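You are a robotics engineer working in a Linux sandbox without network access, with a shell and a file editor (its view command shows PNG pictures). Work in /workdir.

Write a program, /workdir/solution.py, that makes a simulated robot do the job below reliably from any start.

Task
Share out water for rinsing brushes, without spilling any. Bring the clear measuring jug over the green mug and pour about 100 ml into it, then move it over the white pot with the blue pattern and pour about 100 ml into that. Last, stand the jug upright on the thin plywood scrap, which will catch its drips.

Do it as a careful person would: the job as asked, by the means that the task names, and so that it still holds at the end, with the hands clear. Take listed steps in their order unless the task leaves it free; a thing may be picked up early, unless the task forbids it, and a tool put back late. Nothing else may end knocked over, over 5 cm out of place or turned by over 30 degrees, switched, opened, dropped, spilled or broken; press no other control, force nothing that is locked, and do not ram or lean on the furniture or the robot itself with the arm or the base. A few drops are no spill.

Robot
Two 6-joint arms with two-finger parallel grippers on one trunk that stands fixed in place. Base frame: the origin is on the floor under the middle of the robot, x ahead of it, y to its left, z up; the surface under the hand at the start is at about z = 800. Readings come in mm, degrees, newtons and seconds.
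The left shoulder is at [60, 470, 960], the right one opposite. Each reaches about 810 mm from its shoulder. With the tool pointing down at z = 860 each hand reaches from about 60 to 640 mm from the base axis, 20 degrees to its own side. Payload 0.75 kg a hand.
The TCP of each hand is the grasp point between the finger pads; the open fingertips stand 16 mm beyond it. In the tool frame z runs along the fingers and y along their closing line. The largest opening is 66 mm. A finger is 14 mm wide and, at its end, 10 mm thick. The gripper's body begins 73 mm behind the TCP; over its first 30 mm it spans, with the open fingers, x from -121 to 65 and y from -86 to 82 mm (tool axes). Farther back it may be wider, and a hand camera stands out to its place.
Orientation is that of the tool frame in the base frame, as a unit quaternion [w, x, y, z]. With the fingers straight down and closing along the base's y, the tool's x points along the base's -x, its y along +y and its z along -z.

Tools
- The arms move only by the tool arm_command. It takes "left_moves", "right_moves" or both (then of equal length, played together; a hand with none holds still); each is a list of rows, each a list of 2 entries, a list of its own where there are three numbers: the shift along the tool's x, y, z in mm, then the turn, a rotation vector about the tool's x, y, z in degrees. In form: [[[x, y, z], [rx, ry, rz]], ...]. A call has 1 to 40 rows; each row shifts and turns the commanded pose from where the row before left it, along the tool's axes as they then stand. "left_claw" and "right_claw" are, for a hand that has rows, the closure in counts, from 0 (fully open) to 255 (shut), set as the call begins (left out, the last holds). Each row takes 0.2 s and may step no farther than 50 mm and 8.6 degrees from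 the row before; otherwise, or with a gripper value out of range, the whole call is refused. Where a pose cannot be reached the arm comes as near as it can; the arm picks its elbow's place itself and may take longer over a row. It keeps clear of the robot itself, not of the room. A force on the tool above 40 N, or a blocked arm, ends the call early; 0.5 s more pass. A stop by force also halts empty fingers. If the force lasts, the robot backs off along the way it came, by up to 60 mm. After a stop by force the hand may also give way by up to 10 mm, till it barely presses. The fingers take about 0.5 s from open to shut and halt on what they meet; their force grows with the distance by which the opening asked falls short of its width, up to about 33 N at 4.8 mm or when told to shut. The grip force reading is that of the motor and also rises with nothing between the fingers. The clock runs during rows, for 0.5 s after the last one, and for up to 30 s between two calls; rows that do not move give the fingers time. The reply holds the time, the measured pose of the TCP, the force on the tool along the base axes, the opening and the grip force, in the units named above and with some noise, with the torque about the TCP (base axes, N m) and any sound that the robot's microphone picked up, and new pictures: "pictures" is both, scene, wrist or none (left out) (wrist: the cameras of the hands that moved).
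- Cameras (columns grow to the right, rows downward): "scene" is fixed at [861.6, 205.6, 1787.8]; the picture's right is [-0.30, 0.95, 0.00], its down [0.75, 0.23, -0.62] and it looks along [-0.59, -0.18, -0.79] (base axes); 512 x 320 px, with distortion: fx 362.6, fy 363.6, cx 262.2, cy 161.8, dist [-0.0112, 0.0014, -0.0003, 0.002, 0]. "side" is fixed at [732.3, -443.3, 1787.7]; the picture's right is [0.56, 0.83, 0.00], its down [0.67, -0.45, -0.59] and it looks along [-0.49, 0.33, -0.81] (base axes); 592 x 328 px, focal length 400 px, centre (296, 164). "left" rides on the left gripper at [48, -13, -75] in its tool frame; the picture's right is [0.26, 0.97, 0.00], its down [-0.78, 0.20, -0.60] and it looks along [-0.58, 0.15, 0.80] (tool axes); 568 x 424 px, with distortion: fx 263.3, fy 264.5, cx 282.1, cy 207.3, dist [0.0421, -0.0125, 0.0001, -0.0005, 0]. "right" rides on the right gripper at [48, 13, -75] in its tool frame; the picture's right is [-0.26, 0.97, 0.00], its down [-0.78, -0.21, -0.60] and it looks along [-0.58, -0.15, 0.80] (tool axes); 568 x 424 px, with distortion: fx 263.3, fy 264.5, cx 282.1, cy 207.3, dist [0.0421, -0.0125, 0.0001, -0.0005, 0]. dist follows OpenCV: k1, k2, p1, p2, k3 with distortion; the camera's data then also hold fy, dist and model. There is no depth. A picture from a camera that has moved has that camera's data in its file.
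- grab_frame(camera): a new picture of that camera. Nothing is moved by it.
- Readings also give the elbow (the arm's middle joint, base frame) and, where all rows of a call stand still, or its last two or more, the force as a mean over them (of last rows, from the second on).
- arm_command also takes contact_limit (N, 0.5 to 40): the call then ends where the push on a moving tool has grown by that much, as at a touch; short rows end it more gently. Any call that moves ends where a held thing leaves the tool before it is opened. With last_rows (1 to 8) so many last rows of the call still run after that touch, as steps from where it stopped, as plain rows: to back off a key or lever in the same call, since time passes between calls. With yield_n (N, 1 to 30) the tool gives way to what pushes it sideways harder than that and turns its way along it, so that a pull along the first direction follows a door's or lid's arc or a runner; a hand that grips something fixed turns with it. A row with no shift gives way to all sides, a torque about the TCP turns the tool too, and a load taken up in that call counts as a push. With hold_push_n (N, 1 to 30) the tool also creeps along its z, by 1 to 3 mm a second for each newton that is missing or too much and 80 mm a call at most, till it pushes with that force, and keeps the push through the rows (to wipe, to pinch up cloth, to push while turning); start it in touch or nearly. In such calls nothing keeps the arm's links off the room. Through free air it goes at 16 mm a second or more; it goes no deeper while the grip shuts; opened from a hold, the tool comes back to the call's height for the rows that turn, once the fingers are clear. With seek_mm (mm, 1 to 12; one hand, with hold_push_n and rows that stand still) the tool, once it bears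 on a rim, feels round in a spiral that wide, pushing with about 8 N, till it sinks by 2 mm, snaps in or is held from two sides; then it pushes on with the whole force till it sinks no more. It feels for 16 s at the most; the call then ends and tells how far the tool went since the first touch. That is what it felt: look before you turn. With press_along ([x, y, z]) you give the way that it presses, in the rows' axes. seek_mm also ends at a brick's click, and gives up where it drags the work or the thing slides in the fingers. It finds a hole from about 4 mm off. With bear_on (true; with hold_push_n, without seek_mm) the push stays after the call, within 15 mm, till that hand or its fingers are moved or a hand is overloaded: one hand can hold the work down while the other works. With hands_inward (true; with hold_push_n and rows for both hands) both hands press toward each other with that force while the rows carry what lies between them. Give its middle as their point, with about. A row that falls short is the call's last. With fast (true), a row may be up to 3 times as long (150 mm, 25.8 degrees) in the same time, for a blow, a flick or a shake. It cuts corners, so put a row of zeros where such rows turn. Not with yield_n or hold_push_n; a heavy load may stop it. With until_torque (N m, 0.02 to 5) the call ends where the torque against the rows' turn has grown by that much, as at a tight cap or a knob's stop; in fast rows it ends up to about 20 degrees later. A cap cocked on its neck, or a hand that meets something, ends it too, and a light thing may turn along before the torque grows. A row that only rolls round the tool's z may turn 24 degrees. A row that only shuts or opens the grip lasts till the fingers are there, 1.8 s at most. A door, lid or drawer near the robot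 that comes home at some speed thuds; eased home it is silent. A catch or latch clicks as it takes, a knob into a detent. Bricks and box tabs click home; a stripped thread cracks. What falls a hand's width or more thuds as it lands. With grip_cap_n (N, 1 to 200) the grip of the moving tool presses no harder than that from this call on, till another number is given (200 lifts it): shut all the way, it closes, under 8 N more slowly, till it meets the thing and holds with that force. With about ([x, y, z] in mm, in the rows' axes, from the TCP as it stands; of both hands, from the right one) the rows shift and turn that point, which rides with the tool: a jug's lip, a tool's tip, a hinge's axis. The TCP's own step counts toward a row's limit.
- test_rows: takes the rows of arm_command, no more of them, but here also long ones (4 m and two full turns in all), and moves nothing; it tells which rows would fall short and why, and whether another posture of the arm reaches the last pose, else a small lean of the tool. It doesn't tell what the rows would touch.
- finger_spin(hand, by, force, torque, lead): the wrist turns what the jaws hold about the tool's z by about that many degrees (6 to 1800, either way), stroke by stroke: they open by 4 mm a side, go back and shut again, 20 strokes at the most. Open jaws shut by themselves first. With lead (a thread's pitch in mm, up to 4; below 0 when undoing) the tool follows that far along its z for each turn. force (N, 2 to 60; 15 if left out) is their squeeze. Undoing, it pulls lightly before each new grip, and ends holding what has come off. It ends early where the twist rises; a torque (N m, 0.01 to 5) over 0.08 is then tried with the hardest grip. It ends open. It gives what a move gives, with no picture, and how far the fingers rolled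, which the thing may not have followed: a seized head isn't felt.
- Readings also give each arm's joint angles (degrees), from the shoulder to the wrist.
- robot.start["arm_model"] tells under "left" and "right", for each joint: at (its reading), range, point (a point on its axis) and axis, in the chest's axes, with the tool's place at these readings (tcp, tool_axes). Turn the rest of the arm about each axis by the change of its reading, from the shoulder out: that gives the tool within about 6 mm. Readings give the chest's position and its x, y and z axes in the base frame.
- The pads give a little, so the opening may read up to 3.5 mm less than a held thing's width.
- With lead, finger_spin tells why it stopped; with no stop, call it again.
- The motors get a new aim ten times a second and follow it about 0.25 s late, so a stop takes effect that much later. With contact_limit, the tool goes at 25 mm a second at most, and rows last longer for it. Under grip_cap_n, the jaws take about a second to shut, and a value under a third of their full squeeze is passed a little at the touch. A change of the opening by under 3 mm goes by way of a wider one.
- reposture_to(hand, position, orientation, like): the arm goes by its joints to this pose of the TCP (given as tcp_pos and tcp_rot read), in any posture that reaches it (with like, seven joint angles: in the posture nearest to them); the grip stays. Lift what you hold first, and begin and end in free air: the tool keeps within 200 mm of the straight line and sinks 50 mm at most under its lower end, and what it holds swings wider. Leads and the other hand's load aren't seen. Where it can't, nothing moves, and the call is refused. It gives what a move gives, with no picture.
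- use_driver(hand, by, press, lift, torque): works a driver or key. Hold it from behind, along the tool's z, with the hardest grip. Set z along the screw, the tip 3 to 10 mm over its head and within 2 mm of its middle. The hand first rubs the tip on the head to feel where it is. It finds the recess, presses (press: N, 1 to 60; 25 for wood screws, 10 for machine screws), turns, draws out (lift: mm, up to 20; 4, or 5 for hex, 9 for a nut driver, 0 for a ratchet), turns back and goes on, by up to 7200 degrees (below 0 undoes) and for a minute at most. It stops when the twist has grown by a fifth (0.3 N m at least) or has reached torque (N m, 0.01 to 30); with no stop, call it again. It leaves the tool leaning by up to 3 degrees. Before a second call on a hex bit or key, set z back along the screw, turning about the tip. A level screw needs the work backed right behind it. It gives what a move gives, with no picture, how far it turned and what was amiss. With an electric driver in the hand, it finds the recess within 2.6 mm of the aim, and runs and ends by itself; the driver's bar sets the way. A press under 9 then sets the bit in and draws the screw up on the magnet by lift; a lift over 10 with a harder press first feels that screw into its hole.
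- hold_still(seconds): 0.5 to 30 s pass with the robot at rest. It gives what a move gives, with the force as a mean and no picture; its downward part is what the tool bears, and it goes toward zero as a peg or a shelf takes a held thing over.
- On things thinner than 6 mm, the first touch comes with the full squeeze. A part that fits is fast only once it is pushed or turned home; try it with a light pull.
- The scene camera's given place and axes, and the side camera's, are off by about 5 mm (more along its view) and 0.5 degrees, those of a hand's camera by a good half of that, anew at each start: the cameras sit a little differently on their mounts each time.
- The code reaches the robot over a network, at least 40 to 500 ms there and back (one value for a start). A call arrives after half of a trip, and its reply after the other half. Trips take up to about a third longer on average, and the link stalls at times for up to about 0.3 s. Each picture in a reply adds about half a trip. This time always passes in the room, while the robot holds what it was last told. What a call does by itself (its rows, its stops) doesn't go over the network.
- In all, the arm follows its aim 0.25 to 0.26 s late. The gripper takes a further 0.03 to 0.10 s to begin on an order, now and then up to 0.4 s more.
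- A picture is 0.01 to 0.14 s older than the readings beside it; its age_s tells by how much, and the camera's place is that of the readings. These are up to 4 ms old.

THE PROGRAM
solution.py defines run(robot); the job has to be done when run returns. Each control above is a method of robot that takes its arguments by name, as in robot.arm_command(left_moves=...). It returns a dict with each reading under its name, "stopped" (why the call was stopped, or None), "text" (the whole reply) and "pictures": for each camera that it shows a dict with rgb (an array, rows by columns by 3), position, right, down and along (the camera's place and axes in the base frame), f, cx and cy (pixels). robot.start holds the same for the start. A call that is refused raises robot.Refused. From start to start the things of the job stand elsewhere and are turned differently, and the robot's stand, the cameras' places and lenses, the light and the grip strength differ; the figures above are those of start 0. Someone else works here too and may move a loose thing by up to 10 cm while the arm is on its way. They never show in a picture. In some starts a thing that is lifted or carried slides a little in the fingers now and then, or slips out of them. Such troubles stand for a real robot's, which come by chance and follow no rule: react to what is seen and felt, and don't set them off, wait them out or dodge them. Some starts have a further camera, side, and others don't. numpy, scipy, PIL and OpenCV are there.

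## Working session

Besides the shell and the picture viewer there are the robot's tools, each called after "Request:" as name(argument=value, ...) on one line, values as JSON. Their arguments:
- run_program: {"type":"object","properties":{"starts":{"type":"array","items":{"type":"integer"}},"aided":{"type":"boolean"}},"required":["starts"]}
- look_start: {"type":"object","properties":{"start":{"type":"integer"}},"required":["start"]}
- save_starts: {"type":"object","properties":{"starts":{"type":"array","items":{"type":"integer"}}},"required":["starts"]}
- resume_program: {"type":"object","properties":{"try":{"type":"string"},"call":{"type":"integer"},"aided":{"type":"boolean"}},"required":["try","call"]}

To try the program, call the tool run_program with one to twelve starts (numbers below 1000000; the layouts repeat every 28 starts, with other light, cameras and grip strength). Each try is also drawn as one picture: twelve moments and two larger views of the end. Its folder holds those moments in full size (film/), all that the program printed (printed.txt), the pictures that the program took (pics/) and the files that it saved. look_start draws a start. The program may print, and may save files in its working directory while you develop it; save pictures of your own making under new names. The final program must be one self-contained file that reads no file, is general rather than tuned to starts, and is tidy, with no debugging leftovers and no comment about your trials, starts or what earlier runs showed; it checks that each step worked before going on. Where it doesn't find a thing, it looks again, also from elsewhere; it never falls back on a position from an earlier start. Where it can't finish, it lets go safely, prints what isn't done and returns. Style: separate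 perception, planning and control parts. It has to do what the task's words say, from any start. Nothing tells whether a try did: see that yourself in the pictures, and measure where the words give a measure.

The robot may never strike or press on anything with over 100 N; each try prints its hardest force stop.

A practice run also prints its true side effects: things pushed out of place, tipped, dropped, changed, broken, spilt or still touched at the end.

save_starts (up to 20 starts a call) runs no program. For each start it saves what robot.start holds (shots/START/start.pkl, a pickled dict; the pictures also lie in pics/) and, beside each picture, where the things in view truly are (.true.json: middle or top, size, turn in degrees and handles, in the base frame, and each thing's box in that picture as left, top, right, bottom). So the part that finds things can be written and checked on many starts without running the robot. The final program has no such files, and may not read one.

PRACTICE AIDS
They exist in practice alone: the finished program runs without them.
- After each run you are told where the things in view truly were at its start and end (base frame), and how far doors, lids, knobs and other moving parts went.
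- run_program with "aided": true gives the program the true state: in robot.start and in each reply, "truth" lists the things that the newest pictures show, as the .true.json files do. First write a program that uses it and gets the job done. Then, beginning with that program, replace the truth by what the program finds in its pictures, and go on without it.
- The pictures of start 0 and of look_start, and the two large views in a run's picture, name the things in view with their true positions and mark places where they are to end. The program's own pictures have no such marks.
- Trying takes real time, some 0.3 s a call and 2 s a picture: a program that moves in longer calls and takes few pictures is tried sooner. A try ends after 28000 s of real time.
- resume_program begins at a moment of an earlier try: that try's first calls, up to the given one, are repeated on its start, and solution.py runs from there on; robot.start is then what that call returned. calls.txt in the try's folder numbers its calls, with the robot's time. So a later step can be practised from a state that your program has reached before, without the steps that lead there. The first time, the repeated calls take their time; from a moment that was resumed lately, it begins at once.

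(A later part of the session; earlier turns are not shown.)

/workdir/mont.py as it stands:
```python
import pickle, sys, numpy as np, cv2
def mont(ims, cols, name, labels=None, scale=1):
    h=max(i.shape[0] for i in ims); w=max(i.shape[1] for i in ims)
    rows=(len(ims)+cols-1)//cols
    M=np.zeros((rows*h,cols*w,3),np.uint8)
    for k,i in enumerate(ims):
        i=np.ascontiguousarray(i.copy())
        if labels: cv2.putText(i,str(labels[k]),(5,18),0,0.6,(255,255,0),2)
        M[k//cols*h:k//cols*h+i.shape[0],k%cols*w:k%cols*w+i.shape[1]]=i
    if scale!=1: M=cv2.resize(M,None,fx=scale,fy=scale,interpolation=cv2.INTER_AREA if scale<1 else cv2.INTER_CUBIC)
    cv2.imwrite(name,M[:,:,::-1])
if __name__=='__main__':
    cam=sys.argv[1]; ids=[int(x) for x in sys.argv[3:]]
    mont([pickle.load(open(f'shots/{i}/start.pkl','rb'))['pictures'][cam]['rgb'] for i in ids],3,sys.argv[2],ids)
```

View /workdir/tmp/a.png

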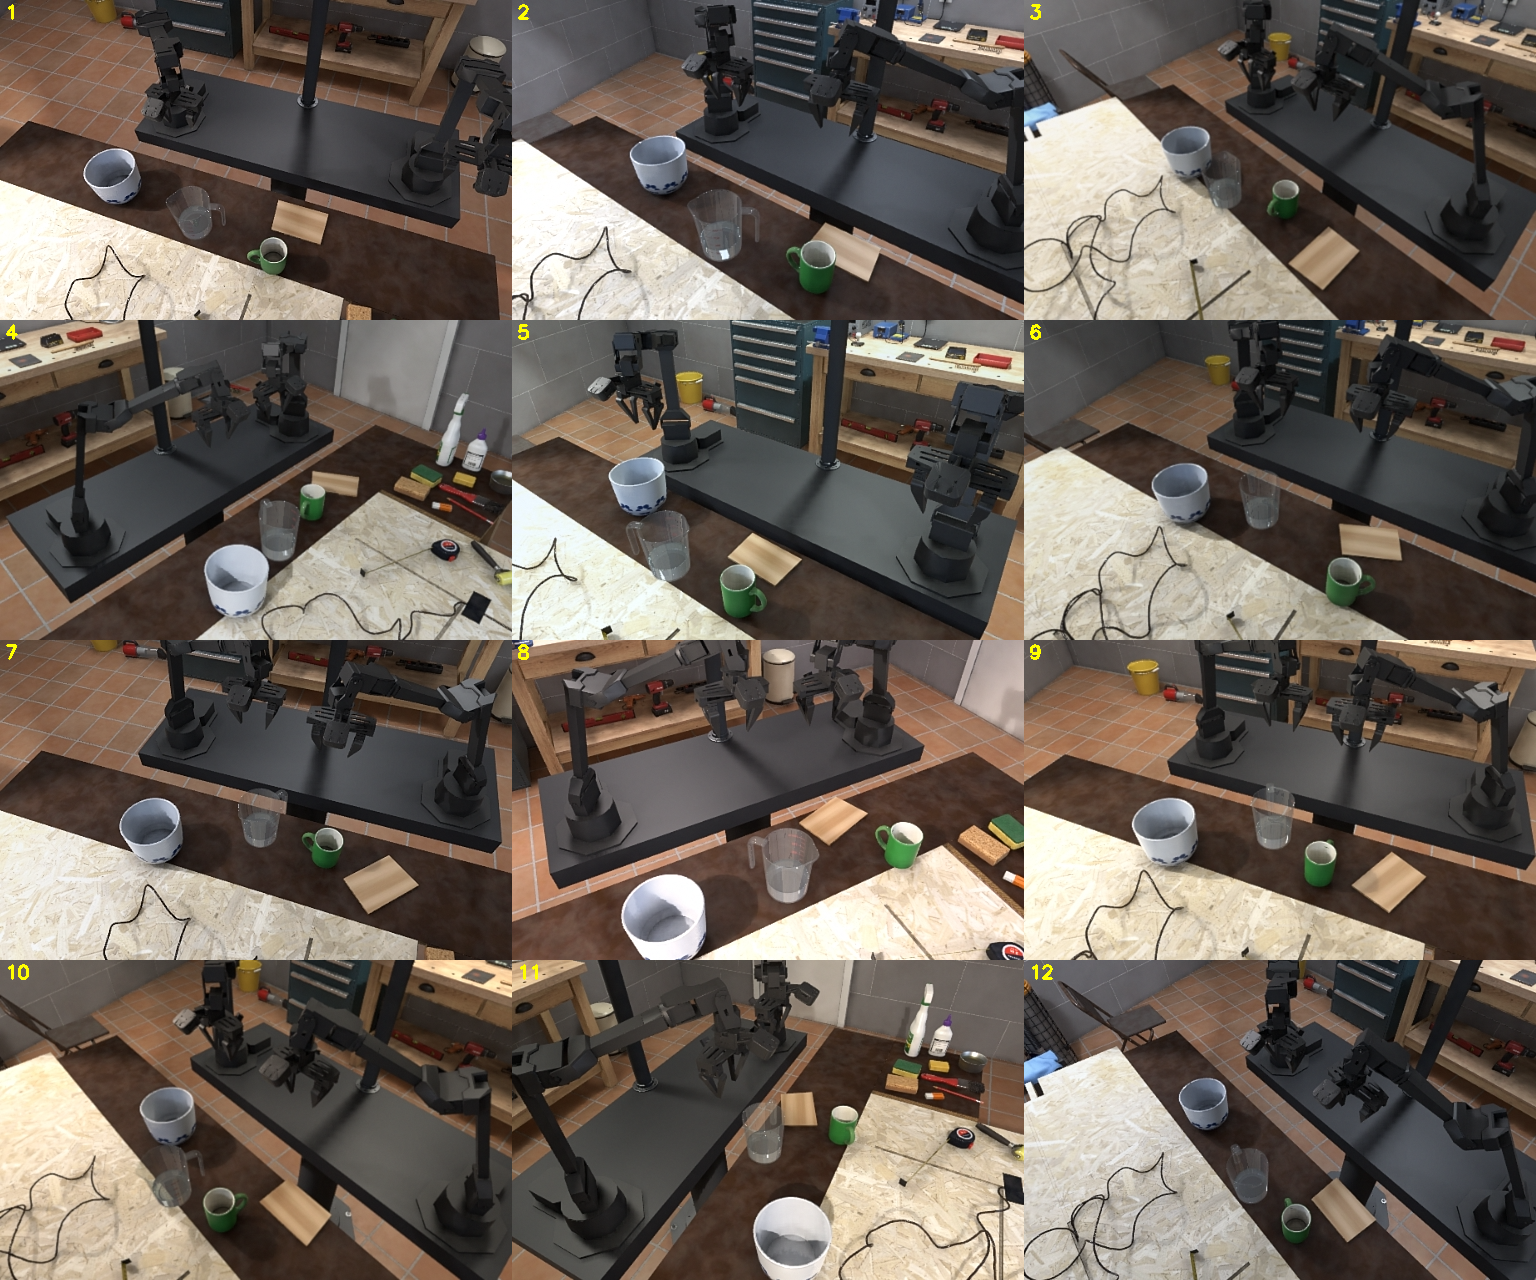

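View /workdir/tmp/b.png

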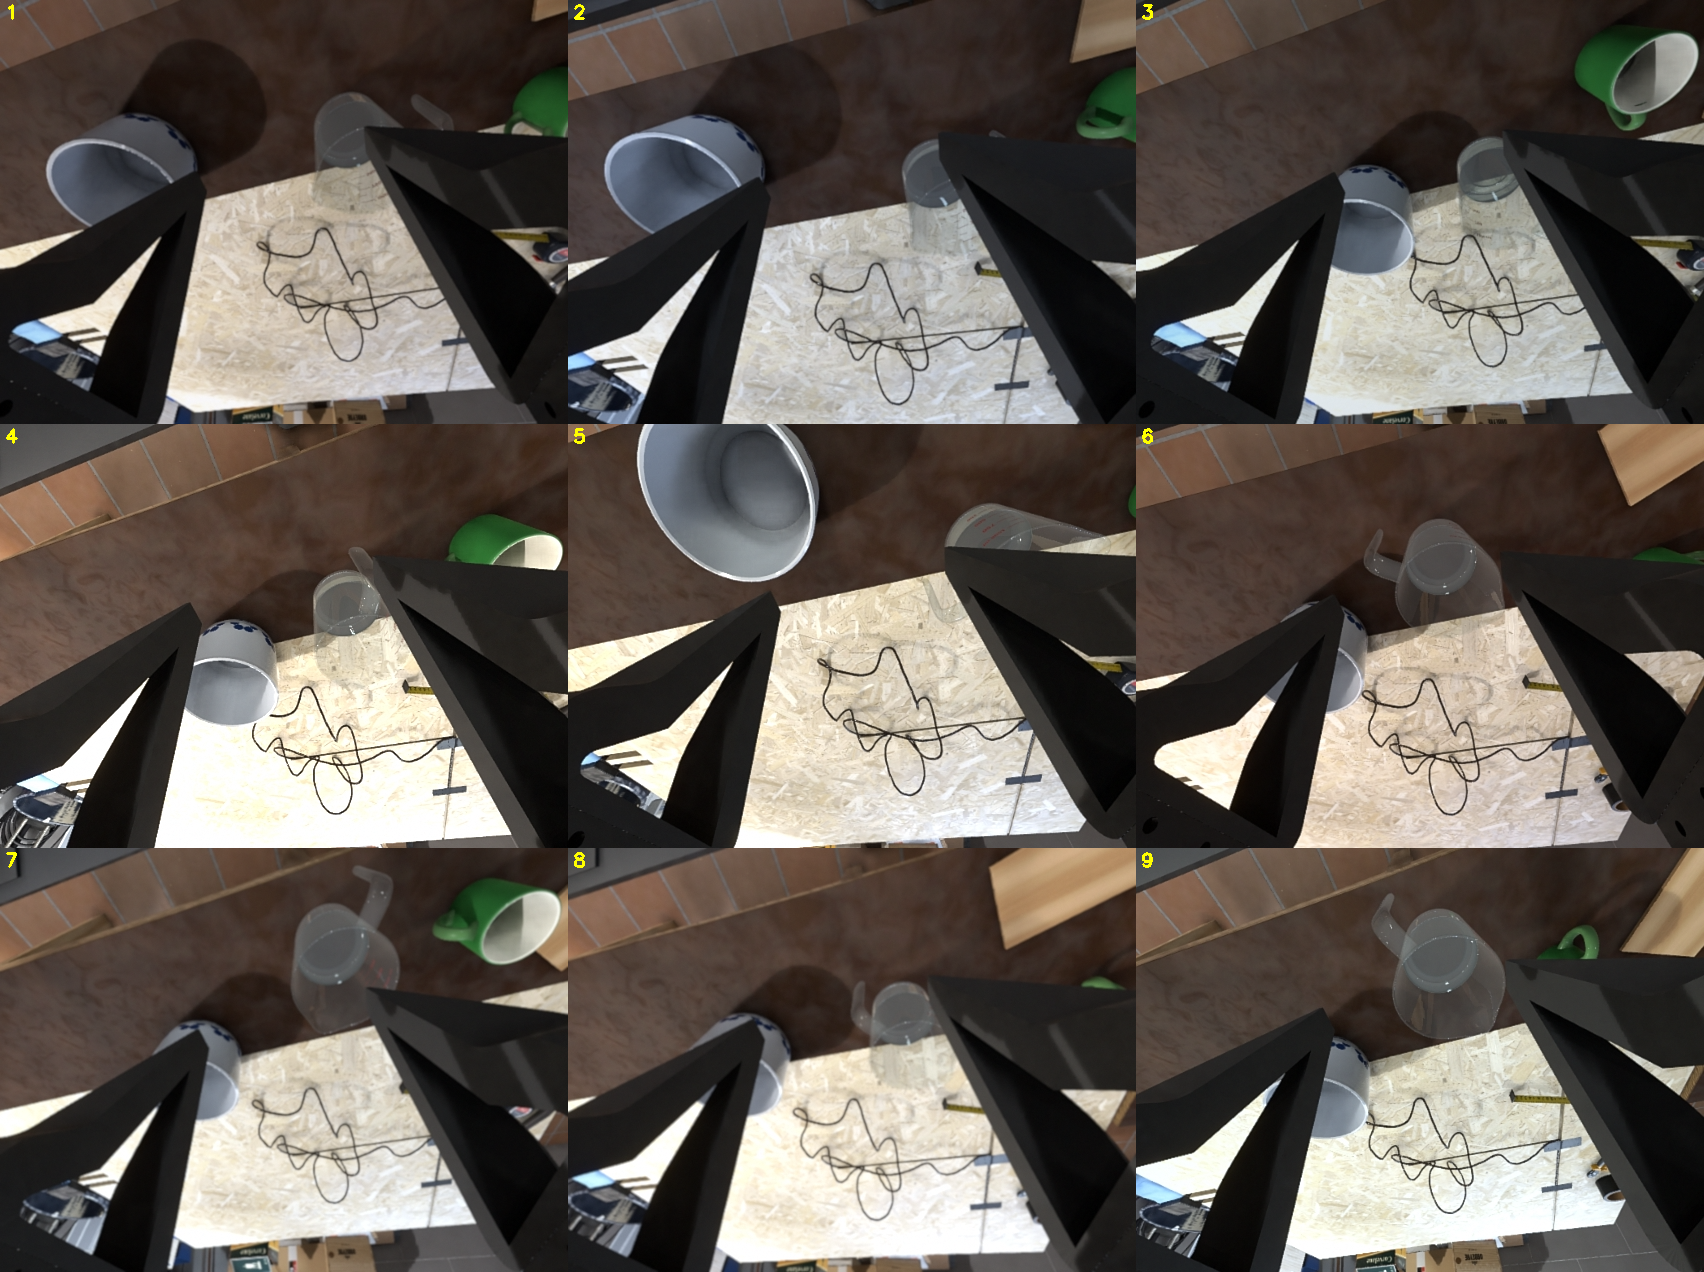

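```bash
cd /workdir; cat > crops.py <<'E'
import pickle, json, sys, numpy as np, cv2
from mont import mont
cam=sys.argv[1]; name=sys.argv[2]; ids=[int(x) for x in sys.argv[4:]]
ims=[]
for i in ids:
    p=pickle.load(open(f'shots/{i}/start.pkl','rb'))['pictures'][cam]
    t=[x for x in json.load(open(f'shots/{i}/pics/000_{cam}.true.json'))['things'] if x['name'].startswith(name)][0]
    if 'box' not in t: continue
    b=t['box']; c=((b[0]+b[2])/2,(b[1]+b[3])/2); s=max(b[2]-b[0],b[3]-b[1])*0.62
    k=190/s
    M=np.array([[k,0,190-k*c[0]],[0,k,190-k*c[1]]])
    ims.append(cv2.warpAffine(p['rgb'],M,(380,380),flags=cv2.INTER_CUBIC))
mont(ims,4,sys.argv[3],ids)
E
python3 crops.py scene measuring tmp/a.png 0 1 2 3 4 5 8 11 16 18 24 38; python3 crops.py side measuring tmp/b.png 0 1 2 3 4 5 8 11 16 18 24 38; python3 - <<'E'
import pickle
for i in range(40):
    s=pickle.load(open(f'/workdir/shots/{i}/start.pkl','rb'))
    p=s['pictures']['side']; q=s['pictures']['right']
    print(i,p['position'],p['along'],p['f'],p['rgb'].shape, q['f'], q['rgb'].shape, q['cx'],q['cy'], s['chest position'])
E
```

```text
0 [ 732.3 -443.3 1787.7] [-0.4903  0.3319 -0.8059] 400.0 (328, 592, 3) 263.3 (424, 568, 3) 282.1 207.3 [-0.1, -0.1, 959.8]
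1 [ 933.5 -648.2 2088.5] [-0.4603  0.3911 -0.797 ] 450.6 (328, 592, 3) 263.3 (424, 568, 3) 282.1 207.3 [-0.2, -0.1, 960.0]
2 [ 757.2 -667.9 1601.9] [-0.4977  0.5729 -0.6513] 412.6 (328, 592, 3) 263.3 (424, 568, 3) 282.1 207.3 [0.0, -0.1, 960.0]
3 [ 479.8 -965.5 1900.1] [-0.0737  0.6864 -0.7235] 450.6 (328, 592, 3) 263.3 (424, 568, 3) 282.1 207.3 [-0.0, 0.1, 960.1]
4 [ 708.4  708.2 1559.9] [-0.3874 -0.6528 -0.651 ] 296.7 (328, 592, 3) 263.3 (424, 568, 3) 282.1 207.3 [0.2, 0.0, 960.0]
5 [  56.2  593.6 1733.3] [ 0.2132 -0.5995 -0.7715] 352.4 (328, 592, 3) 263.3 (424, 568, 3) 282.1 207.3 [-0.1, -0.0, 960.2]
6 [1115.8  997.7 1970.1] [-0.4861 -0.6331 -0.6024] 450.6 (328, 592, 3) 263.3 (424, 568, 3) 282.1 207.3 [-0.1, 0.0, 960.0]
7 [ 448.   830.4 2017.3] [-0.0917 -0.6153 -0.783 ] 378.5 (328, 592, 3) 263.3 (424, 568, 3) 282.1 207.3 [-0.0, 0.1, 959.9]
8 [ 598.1  548.2 1619.7] [-0.3328 -0.6164 -0.7136] 288.5 (328, 592, 3) 263.3 (424, 568, 3) 282.1 207.3 [0.1, 0.1, 960.0]
9 [ 624.2 -804.8 1522.2] [-0.3103  0.7388 -0.5982] 379.5 (328, 592, 3) 263.3 (424, 568, 3) 282.1 207.3 [0.1, 0.2, 960.1]
10 [ 498.3 -712.9 1626.7] [-0.1591  0.6648 -0.7299] 376.6 (328, 592, 3) 263.3 (424, 568, 3) 282.1 207.3 [0.1, 0.1, 960.1]
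11 [ 704.4  345.8 1700.4] [-0.3363 -0.499  -0.7987] 320.9 (328, 592, 3) 263.3 (424, 568, 3) 282.1 207.3 [-0.0, -0.0, 959.9]
12 [ 801.7 -503.4 1721.6] [-0.4657  0.3704 -0.8037] 450.0 (328, 592, 3) 263.3 (424, 568, 3) 282.1 207.3 [0.0, -0.0, 960.1]
13 [ 303.5 -725.5 1671.7] [ 5.000e-04  6.634e-01 -7.483e-01] 313.1 (328, 592, 3) 263.3 (424, 568, 3) 282.1 207.3 [-0.1, -0.1, 959.9]
14 [1331.8  252.9 2245.2] [-0.6052 -0.2386 -0.7595] 450.6 (328, 592, 3) 263.3 (424, 568, 3) 282.1 207.3 [-0.1, 0.0, 959.9]
15 [ 794.7  534.2 1712.7] [-0.3845 -0.5162 -0.7653] 286.1 (328, 592, 3) 263.3 (424, 568, 3) 282.1 207.3 [0.0, 0.0, 960.0]
16 [ 881.4 -990.3 1761.8] [-0.4236  0.6707 -0.6089] 450.6 (328, 592, 3) 263.3 (424, 568, 3) 282.1 207.3 [0.1, -0.1, 960.0]
17 [ 862.5 -973.2 1792.1] [-0.4239  0.6473 -0.6335] 450.6 (328, 592, 3) 263.3 (424, 568, 3) 282.1 207.3 [-0.2, 0.1, 960.0]
18 [ 647.5  431.5 1623.6] [-0.4388 -0.5344 -0.7224] 282.7 (328, 592, 3) 263.3 (424, 568, 3) 282.1 207.3 [0.0, 0.1, 960.0]
19 [ 813.8 -403.7 1751.8] [-0.5125  0.3551 -0.7818] 390.3 (328, 592, 3) 263.3 (424, 568, 3) 282.1 207.3 [0.1, -0.1, 960.1]
20 [ 958.5 -590.1 1624.4] [-0.6393  0.4307 -0.637 ] 450.6 (328, 592, 3) 263.3 (424, 568, 3) 282.1 207.3 [0.0, 0.0, 959.8]
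21 [ 994.8  -97.9 1590. ] [-0.7682 -0.0249 -0.6397] 450.6 (328, 592, 3) 263.3 (424, 568, 3) 282.1 207.3 [-0.2, -0.1, 959.8]
22 [ 788.  -295.8 1751.2] [-0.4503  0.2903 -0.8444] 450.6 (328, 592, 3) 263.3 (424, 568, 3) 282.1 207.3 [0.0, -0.1, 960.0]
23 [ 945.1 -522.6 1648.7] [-0.6272  0.4071 -0.664 ] 424.8 (328, 592, 3) 263.3 (424, 568, 3) 282.1 207.3 [0.1, -0.0, 959.9]
24 [ 914.7  788.2 1780.1] [-0.4581 -0.6095 -0.647 ] 444.4 (328, 592, 3) 263.3 (424, 568, 3) 282.1 207.3 [0.0, 0.0, 959.9]
25 [1169.4  -73.5 2081. ] [-0.5908  0.0296 -0.8063] 450.6 (328, 592, 3) 263.3 (424, 568, 3) 282.1 207.3 [0.1, -0.0, 960.1]
26 [1362.5  552.5 2146.5] [-0.6178 -0.3734 -0.6921] 450.6 (328, 592, 3) 263.3 (424, 568, 3) 282.1 207.3 [0.1, -0.1, 960.0]
27 [ 984.7 1027.9 2215.4] [-0.3756 -0.6204 -0.6885] 450.6 (328, 592, 3) 263.3 (424, 568, 3) 282.1 207.3 [0.2, 0.0, 960.0]
28 [ 920.1 -473.7 1622.6] [-0.6536  0.4024 -0.641 ] 434.6 (328, 592, 3) 263.3 (424, 568, 3) 282.1 207.3 [-0.2, 0.0, 960.1]
29 [ 163.8 -941.1 1547.8] [ 0.1767  0.773  -0.6093] 330.4 (328, 592, 3) 263.3 (424, 568, 3) 282.1 207.3 [0.2, 0.1, 960.1]
30 [  418.9 -1024.1  1905.9] [-0.067   0.6942 -0.7166] 448.0 (328, 592, 3) 263.3 (424, 568, 3) 282.1 207.3 [0.0, 0.1, 960.0]
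31 [1316.2 -429.1 1789.6] [-0.7382  0.2957 -0.6063] 450.6 (328, 592, 3) 263.3 (424, 568, 3) 282.1 207.3 [0.1, -0.1, 960.0]
32 [ 614.7 -577.9 1712.8] [-0.2902  0.5478 -0.7846] 368.3 (328, 592, 3) 263.3 (424, 568, 3) 282.1 207.3 [-0.1, -0.1, 960.1]
33 [ 503.6 -632.6 1719.2] [-0.2451  0.5658 -0.7873] 348.4 (328, 592, 3) 263.3 (424, 568, 3) 282.1 207.3 [0.1, 0.2, 960.0]
34 [ 930.  -334.  1651.9] [-0.6206  0.2737 -0.7348] 394.8 (328, 592, 3) 263.3 (424, 568, 3) 282.1 207.3 [0.0, -0.1, 960.1]
35 [ 664.9 -492.5 1823.6] [-0.3457  0.4173 -0.8404] 361.5 (328, 592, 3) 263.3 (424, 568, 3) 282.1 207.3 [-0.1, -0.0, 960.0]
36 [ 827.7 -647.1 1585.2] [-0.5135  0.5802 -0.6322] 415.1 (328, 592, 3) 263.3 (424, 568, 3) 282.1 207.3 [0.0, -0.2, 960.1]
37 [ 972.5  193.4 1678.3] [-0.6265 -0.2739 -0.7297] 373.7 (328, 592, 3) 263.3 (424, 568, 3) 282.1 207.3 [-0.0, -0.0, 960.2]
38 [1028.4 -473.7 1455.2] [-0.7744  0.3946 -0.4946] 450.6 (328, 592, 3) 263.3 (424, 568, 3) 282.1 207.3 [0.0, 0.0, 959.9]
39 [1172.6  648.6 2218. ] [-0.5054 -0.4329 -0.7464] 450.6 (328, 592, 3) 263.3 (424, 568, 3) 282.1 207.3 [-0.1, 0.1, 959.9]
```

View /workdir/tmp/a.png

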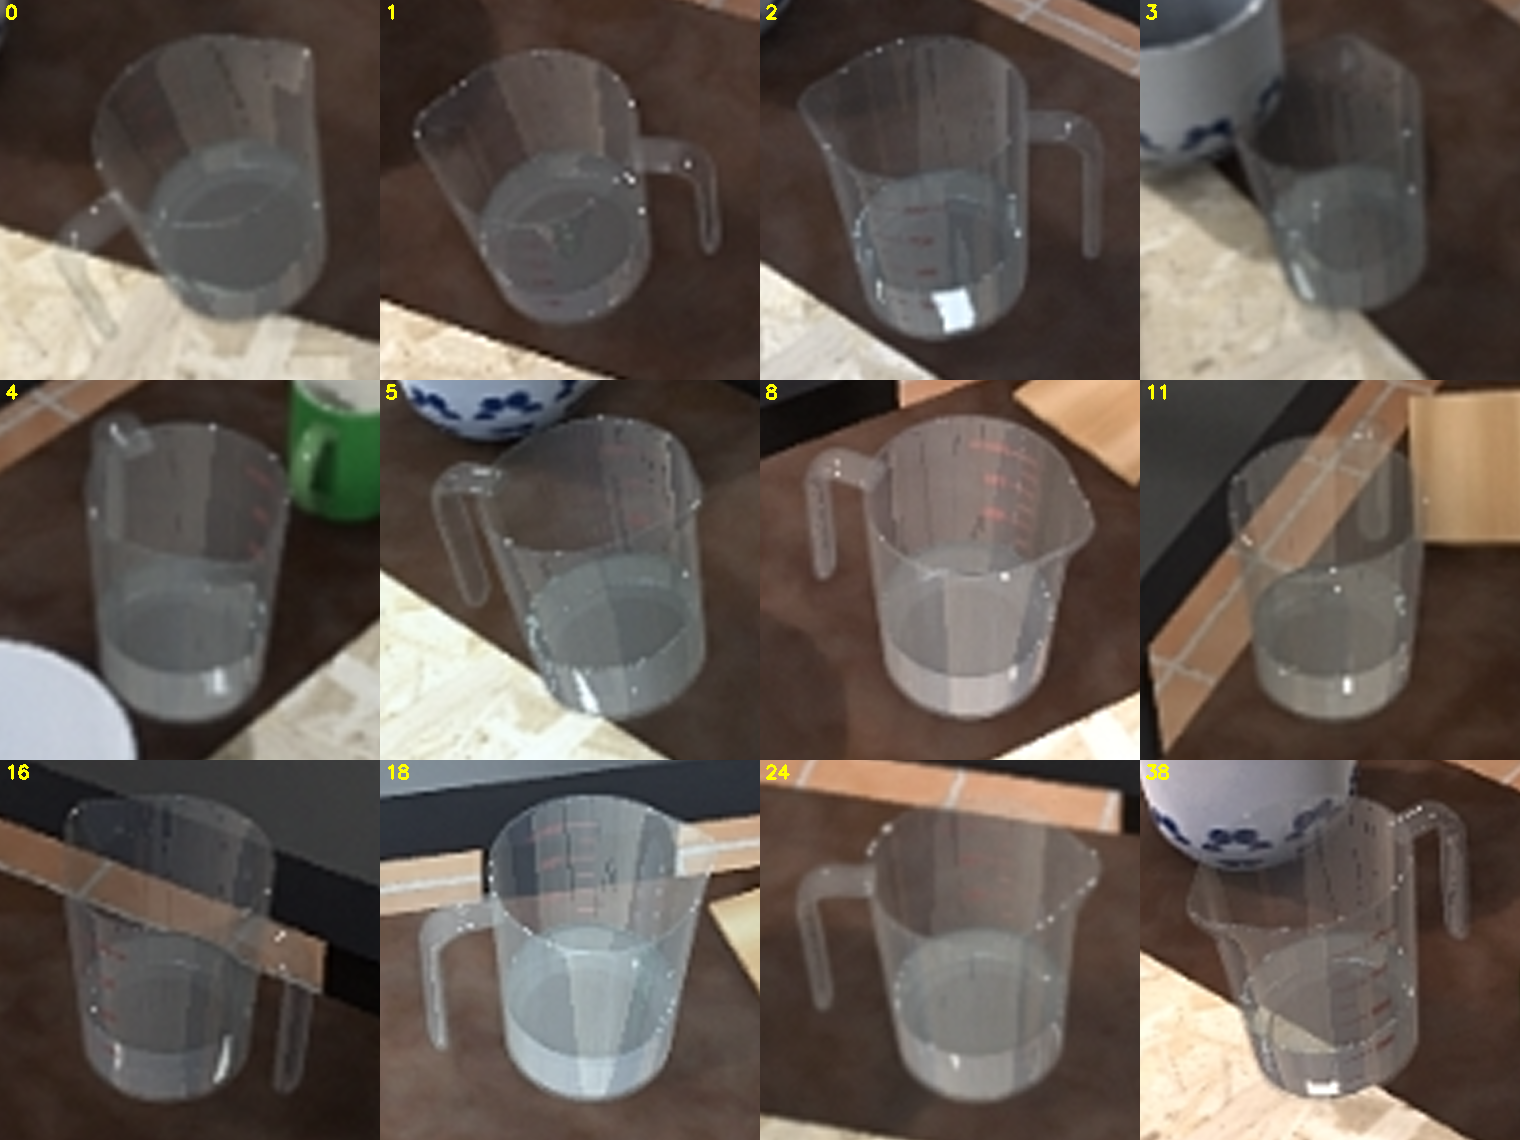

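View /workdir/tmp/b.png

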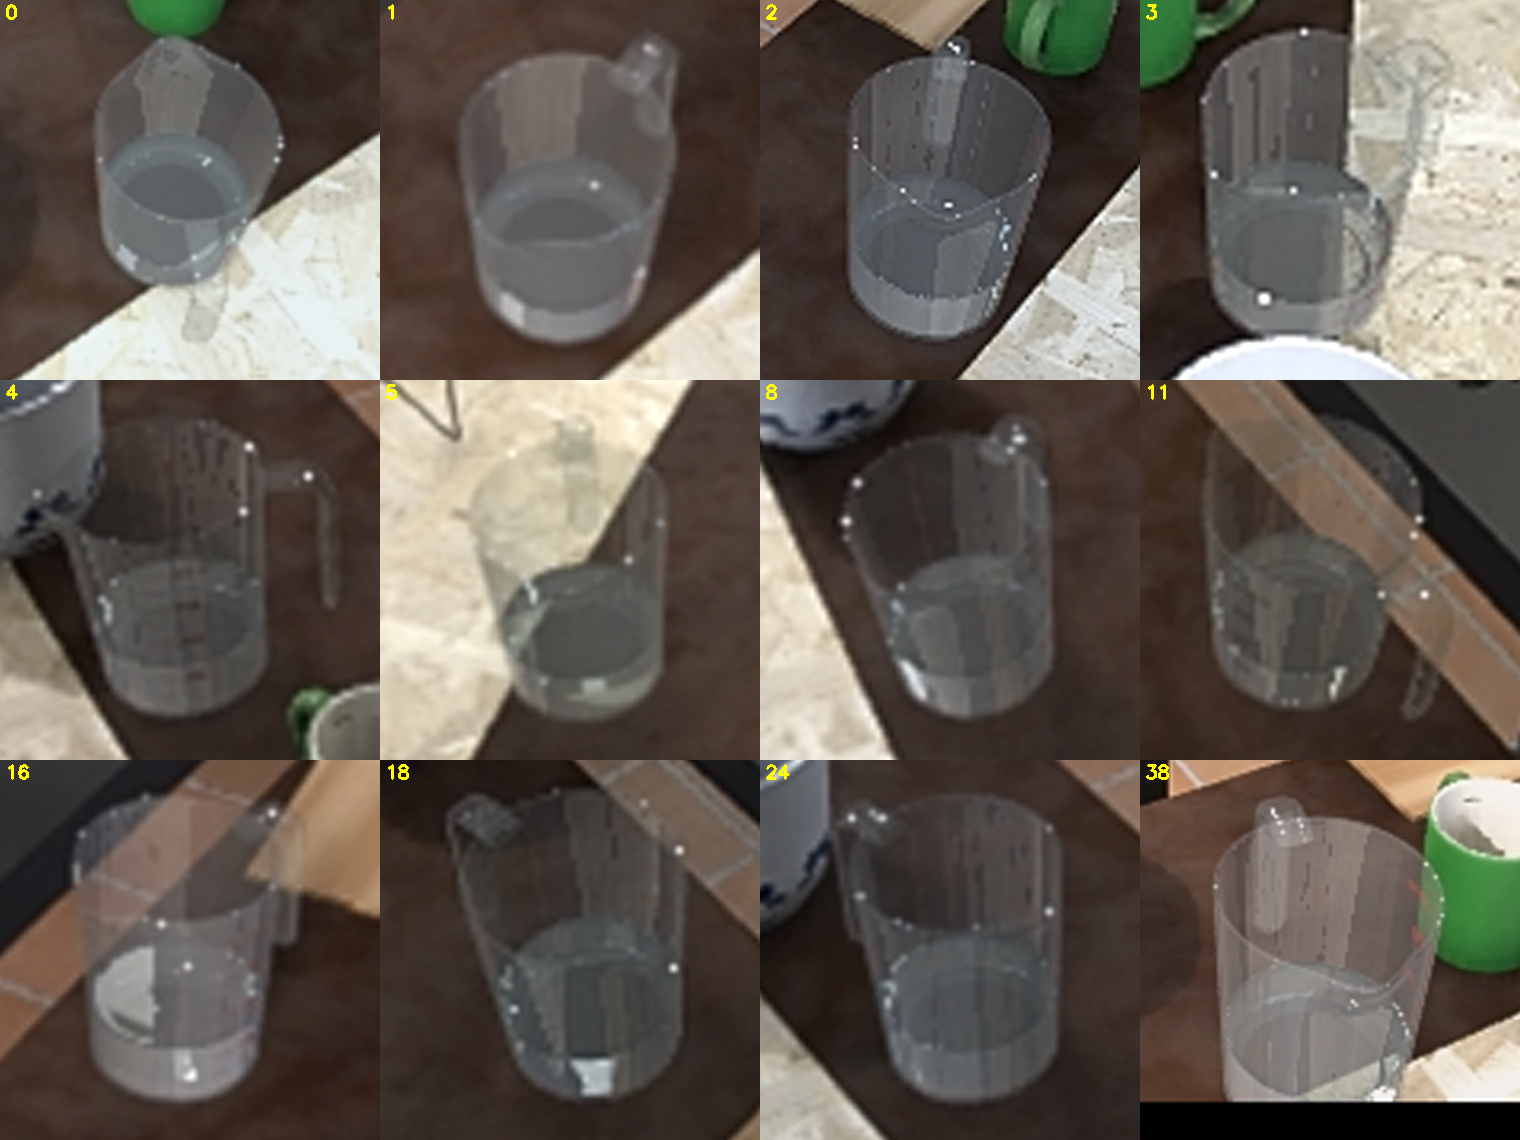

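```bash
mkdir -p /workdir/dev && cd /workdir/dev && cat > base.py <<'E'
import math, pickle, time
import numpy as np, cv2
from scipy.spatial.transform import Rotation as Rot

def rotv(v): return Rot.from_rotvec(np.radians(np.asarray(v, float))).as_matrix()
def logr(R): return np.degrees(Rot.from_matrix(R).as_rotvec())
def rx(a): return rotv([a,0,0])
def ry(a): return rotv([0,a,0])
def rz(a): return rotv([0,0,a])
def T(R=np.eye(3), p=(0,0,0)):
    M=np.eye(4); M[:3,:3]=R; M[:3,3]=p; return M
def inv(M): return T(M[:3,:3].T, -M[:3,:3].T@M[:3,3])
def quatR(q): return Rot.from_quat([q[1],q[2],q[3],q[0]]).as_matrix()
def Rquat(R):
    q=Rot.from_matrix(R).as_quat(); return [float(q[3]),float(q[0]),float(q[1]),float(q[2])]
def toolR(az, pitch, roll=0):
    "tool z at azimuth az, pitched down by pitch; tool x is down when level"
    return rz(az)@ry(90+pitch)@rz(roll)
SH={'left':np.array([60.,470,960]),'right':np.array([60.,-470,960])}
SG={'left':-1,'right':1}
L1=math.hypot(300,60); A1=math.degrees(math.atan2(60,300)); L2=300.; L3=199.8
LIM=np.array([[-175,175],[-104,70],[2,178],[-175,175],[-105,126],[-175,175]],float)
def fk(hand,q,frames=False):
    s=SG[hand]
    M1=T(rz(s*q[0]),SH[hand]); M2=M1@T(ry(q[1])); M3=M2@T(ry(q[2]-90),[60,0,300])
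    M4=M3@T(rx(s*q[3]),[200,0,0]); M5=M4@T(ry(q[4]),[100,0,0]); M6=M5@T(rx(s*q[5]),[L3,0,0])@T(ry(90))
    return (M1,M2,M3,M4,M5,M6) if frames else M6
def ik(hand,M):
    s=SG[hand]; w=M[:3,3]-L3*M[:3,2]-SH[hand]
    az=math.degrees(math.atan2(w[1],w[0])); r=math.hypot(w[0],w[1]); d=math.hypot(r,w[2])
    if d>L1+L2 or d<20: return []
    bend=math.degrees(math.acos((d*d-L1*L1-L2*L2)/(2*L1*L2)))
    el=math.degrees(math.atan2(w[2],r)+math.acos((d*d+L1*L1-L2*L2)/(2*L1*d)))
    q2=90-el-A1; q3=bend+A1
    W=(rz(az)@ry(q2+q3-90)).T@M[:3,:3]@ry(-90)
    b=math.degrees(math.acos(np.clip(W[0,0],-1,1)))
    a=math.degrees(math.atan2(W[1,0],-W[2,0])); c=math.degrees(math.atan2(W[0,1],W[0,2]))
    wrap=lambda x:(x+180)%360-180
    return [np.array([s*az,q2,q3,s*a,b,s*c]),np.array([s*az,q2,q3,s*wrap(a+180),-b,s*wrap(c+180)])]
def margin(q): return float(np.min(np.minimum(q-LIM[:,0],LIM[:,1]-q)))
def q6(r,hand):
    q=r[hand+'_joint angles']; return np.array([q[0],q[1],q[3],q[4],q[5],q[6]])
def pose(r,hand): return T(quatR(r[hand+'_tcp_rot']),r[hand+'_tcp_pos'])
def interp(A,B,n):
    v=logr(A[:3,:3].T@B[:3,:3])
    return [T(A[:3,:3]@rotv(v*k/n),A[:3,3]+(B[:3,3]-A[:3,3])*k/n) for k in range(1,n+1)]
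def line(A,B,mm=30,deg=6):
    n=max(1,math.ceil(max(np.linalg.norm(B[:3,3]-A[:3,3])/mm,np.linalg.norm(logr(A[:3,:3].T@B[:3,:3]))/deg)))
    return interp(A,B,n)
def rows_of(A,path):
    out=[]
    for B in path:
        D=inv(A)@B; out.append([[float(x) for x in D[:3,3]],[float(x) for x in logr(D[:3,:3])]]); A=B
    return out
def fmt(M):
    z=M[:3,2]; az=math.degrees(math.atan2(z[1],z[0])); return f"{np.round(M[:3,3],1)} z={np.round(z,3)}"
class Rig:
    def __init__(s,robot):
        s.robot=robot; s.last=robot.start; s.cmd={h:pose(s.last,h) for h in SH}; s.log=[('start',None,robot.start)]
    def rec(s,tag,r):
        s.last=r if 'left_tcp_pos' in r else s.last
        s.log.append((tag,{h:s.cmd[h].copy() for h in SH},r)); return r
    def follow(s,hand,path,tag='',pictures=None,**kw):
        for i in range(0,len(path),40):
            part=path[i:i+40]; a={hand+'_moves':rows_of(s.cmd[hand],part)}
            if pictures and i+40>=len(path): a['pictures']=pictures
            r=s.robot.arm_command(**a,**kw); s.cmd[hand]=part[-1]; s.rec(tag,r)
            if r['stopped']: print('STOP',tag,r['stopped']); break
        E=inv(s.cmd[hand])@pose(r,hand)
        print(f"{tag:14s} t={r['t']:.1f} cmd {np.round(s.cmd[hand][:3,3],1)} err {np.round(pose(r,hand)[:3,3]-s.cmd[hand][:3,3],1)} rot {np.round(logr(E[:3,:3]),1)} q {q6(r,hand)} F {r[hand+'_contact_force']} w {r[hand+'_grip_width']} gf {r[hand+'_grip_force']}")
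        return r
    def go(s,hand,M,tag='',mm=30,deg=6,still=0,**kw):
        return s.follow(hand,line(s.cmd[hand],M,mm,deg)+[M]*still,tag,**kw)
    def repo(s,hand,M,q=None,tag='repo'):
        a={}
        if q is not None: a['like']=[float(x) for x in (q[0],q[1],0,q[2],q[3],q[4],q[5])]
        r=s.robot.reposture_to(hand=hand,position=[float(x) for x in M[:3,3]],orientation=Rquat(M[:3,:3]),**a)
        s.cmd[hand]=M; s.rec(tag,r)
        E=inv(s.cmd[hand])@pose(r,hand)
        print(f"{tag:14s} t={r['t']:.1f} cmd {np.round(s.cmd[hand][:3,3],1)} err {np.round(pose(r,hand)[:3,3]-s.cmd[hand][:3,3],1)} rot {np.round(logr(E[:3,:3]),1)} q {q6(r,hand)}", r['stopped'])
        return r
    def grab(s,cam,tag=''):
        return s.rec(tag or 'grab',s.robot.grab_frame(camera=cam))
    def save(s): pickle.dump(s.log,open('log.pkl','wb'))
def thing(r,name):
    t=r['truth']; t=t['things'] if isinstance(t,dict) else t
    for x in t:
        if x['name']==name: return x
E
python3 - <<'E'
import sys; sys.path.insert(0,'/workdir/dev')
from base import *
for i in (0,3,7):
    s=pickle.load(open(f'/workdir/shots/{i}/start.pkl','rb'))
    for h in SH:
        q=q6(s,h); M=fk(h,q); E=inv(M)@pose(s,h)
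        print(h,q,np.round(E[:3,3],2),np.round(logr(E[:3,:3]),2),np.round(ik(h,pose(s,h))[0],1))
        p=s['pictures'][h]; C=T(np.array([p['right'],p['down'],p['along']]).T,p['position'])
        print(np.round(inv(pose(s,h))@C,3)[:3].tolist())
E
cat > /workdir/dev/e1.py <<'E'
from base import *
def run(robot):
    g=Rig(robot)
    print(robot.start['truth'])
    j=thing(robot.start,'measuring jug'); c=np.array(j['centre'])
    H='right'
    M0=g.cmd[H].copy()
    for k in range(3):
        r=g.go(H,M0,'still',still=2)
    print(r['text']); print(list(r))
    r=g.grab('right'); print(list(r)); print(r['text'])
    for az,pitch,dist in [(45,126,260),(45,100,230),(45,80,230),(45,65,230),(0,80,230),(-30,80,230),(90,80,230),(120,80,230),(90,65,230)]:
        R=toolR(az,pitch); along=R@np.array([-0.58,-0.15,0.8]); 
        cam=np.array([c[0],c[1],900])-along*dist
        p=cam-R@np.array([48,13,-75])
        p[2]=max(p[2],1000)
        print(az,pitch,np.round(ik(H,T(R,p))[0]) if ik(H,T(R,p)) else None)
        r=g.go(H,T(R,p),'look',still=2,pictures='wrist')
    print(r['text']); print(r['truth'])
    g.save()
E
cat > /workdir/dev/use.sh <<'E'
#!/bin/bash
# builds solution.py from base.py and an experiment
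cd /workdir/dev; (cat base.py; for f in "$@"; do grep -v -E '^from (base|model|exp) import' $f; done) > /workdir/solution.py
E
chmod +x /workdir/dev/use.sh; /workdir/dev/use.sh e1.py
```

```text
left [ 2.000e-01 -1.930e+01  9.080e+01 -1.000e-01  1.088e+02  1.000e-01] [0.32 0.01 0.27] [-0.02 -0.07 -0.18] [ 2.000e-01 -1.940e+01  9.100e+01 -1.000e-01  1.087e+02  3.000e-01]
[[0.253, -0.777, -0.577, 47.222], [0.967, 0.204, 0.15, -13.358], [0.001, -0.596, 0.803, -73.739]]
right [ 4.920e+01  1.900e+00  7.390e+01 -1.000e-01  1.048e+02  4.910e+01] [ 0.61 -0.08 -0.05] [-0.06  0.02  0.07] [ 49.2   1.8  74.   -0.  104.8  49.2]
[[-0.257, -0.775, -0.577, 48.349], [0.966, -0.206, -0.154, 12.402], [0.001, -0.597, 0.802, -74.713]]
left [ 60.7  24.4  41.7   0.  114.7  60.7] [ 0.45  0.29 -0.51] [ 0.01 -0.05  0.11] [ 60.7  24.3  41.8  -0.  114.7  60.6]
[[0.255, -0.776, -0.576, 47.718], [0.967, 0.203, 0.154, -12.309], [-0.002, -0.596, 0.803, -73.767]]
right [ 4.980e+01  6.100e+00  6.850e+01 -1.000e-01  1.059e+02  4.980e+01] [ 0.5  -0.48  0.01] [ 0.01  0.09 -0.03] [ 49.8   6.   68.6  -0.  105.9  49.8]
[[-0.259, -0.775, -0.576, 48.348], [0.966, -0.209, -0.153, 12.802], [-0.002, -0.596, 0.803, -74.616]]
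left [ 6.040e+01  1.980e+01  4.900e+01 -1.000e-01  1.118e+02  6.030e+01] [-0.02  0.56 -0.16] [-0.01  0.01 -0.06] [ 6.040e+01  1.970e+01  4.910e+01 -1.000e-01  1.118e+02  6.030e+01]
[[0.257, -0.775, -0.577, 48.595], [0.966, 0.205, 0.155, -13.361], [-0.002, -0.598, 0.802, -73.844]]
right [5.960e+01 9.600e+00 5.920e+01 1.000e-01 1.117e+02 5.950e+01] [ 0.23 -0.38 -0.01] [-0.04  0.01  0.02] [5.960e+01 9.500e+00 5.940e+01 1.000e-01 1.116e+02 5.950e+01]
[[-0.256, -0.775, -0.577, 48.424], [0.967, -0.205, -0.153, 12.448], [0.0, -0.597, 0.802, -74.686]]
```

Request:
run_program(starts=[9], aided=true)

```text
start 9: the program ran to its end; ended at 31 s after 13 calls; force stops 0; side effects: none; picture: runs/003_start9/film.png
truly, at the start (base frame, mm): measuring jug middle [338.0, -114.0, 872.0], turned -151.0 degrees; mug middle [419.0, 63.0, 847.0], turned 172.0 degrees; flower pot middle [504.0, -359.0, 863.0], turned -104.0 degrees; plywood scrap middle [387.0, 242.0, 803.0], turned 152.0 degrees
truly, at the end (base frame, mm): measuring jug middle [338.0, -114.0, 872.0], turned -151.0 degrees; mug middle [419.0, 63.0, 847.0], turned 172.0 degrees; flower pot middle [504.0, -359.0, 863.0], turned -104.0 degrees; plywood scrap middle [387.0, 242.0, 803.0], turned 152.0 degrees
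0.   9.  90. -10.  77.  71.]
look           t=17.3 cmd [ 235.   -92.5 1000. ] err [ 2.9 16.7 15.9] rot [ -3.3 -17.1  22.1] q [ 77.7   9.5  90.6 -27.6  75.4 106. ] F [-2.9, -16.2, -6.7] w 65.8 gf 0.0
-30 80 [ 69.  24.  69. -10.  89.  99.]
look           t=19.9 cmd [ 259.5  -43.9 1000. ] err [13.1  5.  30.4] rot [-10.3 -11.1  23.1] q [ 73.5  21.5  69.4 -24.1  86.8 126.9] F [-9.0, -23.4, -9.4] w 65.8 gf 0.1
90 80 [ 40.  -3. 106.   8.  71. -52.]
look           t=25.3 cmd [ 316.5 -217.  1000. ] err [-48.4  -0.6  11.6] rot [20.2 -6.4 18.1] q [ 56.8 -18.9 122.4 -12.7  54.9  -7.8] F [6.0, 12.9, 3.1] w 65.8 gf 0.2
120 80 [ 35.   8.  92.  10.  80. -87.]
look           t=28.0 cmd [ 370.9 -214.  1000. ] err [-56.3 -24.9  29.5] rot [21.8  2.  18. ] q [ 42.6 -15.9 115.4  -0.8  59.1 -57.1] F [-9.2, -7.5, -7.5] w 65.8 gf 0.0
90 65 [ 30. -10. 116.  24.  63. -69.]
look           t=30.8 cmd [ 316.5 -237.5 1000. ] err [-54.6  -0.4   9. ] rot [23.9 -6.5 12.1] q [ 50.2 -30.8 136.3  -3.1  37.3 -20.1] F [10.0, 8.8, 3.6] w 65.8 gf 0.1
t: 30.8
left_tcp_pos: [281.0, 79.5, 1130.2]
left_tcp_rot: [-0.003, -0.001, 1.0, 0.004]
left_contact_force: [1.0, -0.3, 0.7]
left_mean force: [0.83, -1.2, 0.8]
left_moment: [0.1, -0.01, 0.04]
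left_grip_width: 65.9
left_grip_force: 0.0
left_joint angles: [60.5, 23.9, 0.0, 42.7, 0.0, 114.1, 60.5]
left_elbow: [148.2, 318.9, 1210.1]
right_tcp_pos: [261.9, -237.9, 1009.0]
right_tcp_rot: [0.314, -0.558, 0.766, 0.061]
right_contact_force: [10.0, 8.8, 3.6]
right_mean force: [9.5, 8.79, 4.23]
right_moment: [-0.31, 0.32, 0.01]
right_grip_width: 65.8
right_grip_force: 0.1
right_joint angles: [50.2, -30.8, 0.0, 136.3, -3.1, 37.3, -20.1]
right_elbow: [-3.4, -549.5, 1248.2]
right joints allow a turn about the tool's z of: [190.0, -150.0]
chest position: [0.1, 0.2, 960.1]
chest axes: [[1.0, 0.0, 0.0], [0.0, 1.0, 0.0], [0.0, 0.0, 1.0]]
[{'name': 'measuring jug', 'centre': [338.0, -114.0, 872.0], 'size': [173.0, 120.0, 145.0], 'yaw': -151.0, 'tilt': 0, 'foot_top_z': [800.0, 945.0], 'handles': [[268.0, -153.0, 880.0]]}, {'name': 'mug', 'centre': [419.0, 63.0, 847.0], 'size': [116.0, 78.0, 95.0], 'yaw': 172.0, 'tilt': 0, 'foot_top_z': [800.0, 895.0], 'handles': [[366.0, 71.0, 855.0]]}, {'name': 'flower pot', 'centre': [504.0, -359.0, 863.0], 'size': [164.0, 160.0, 125.0], 'yaw': -104.0, 'tilt': 0, 'foot_top_z': [800.0, 925.0]}, {'name': 'plywood scrap', 'centre': [387.0, 242.0, 803.0], 'size': [175.0, 118.0, 6.0], 'yaw': 152.0, 'tilt': 0, 'foot_top_z': [800.0, 806.0]}]
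```

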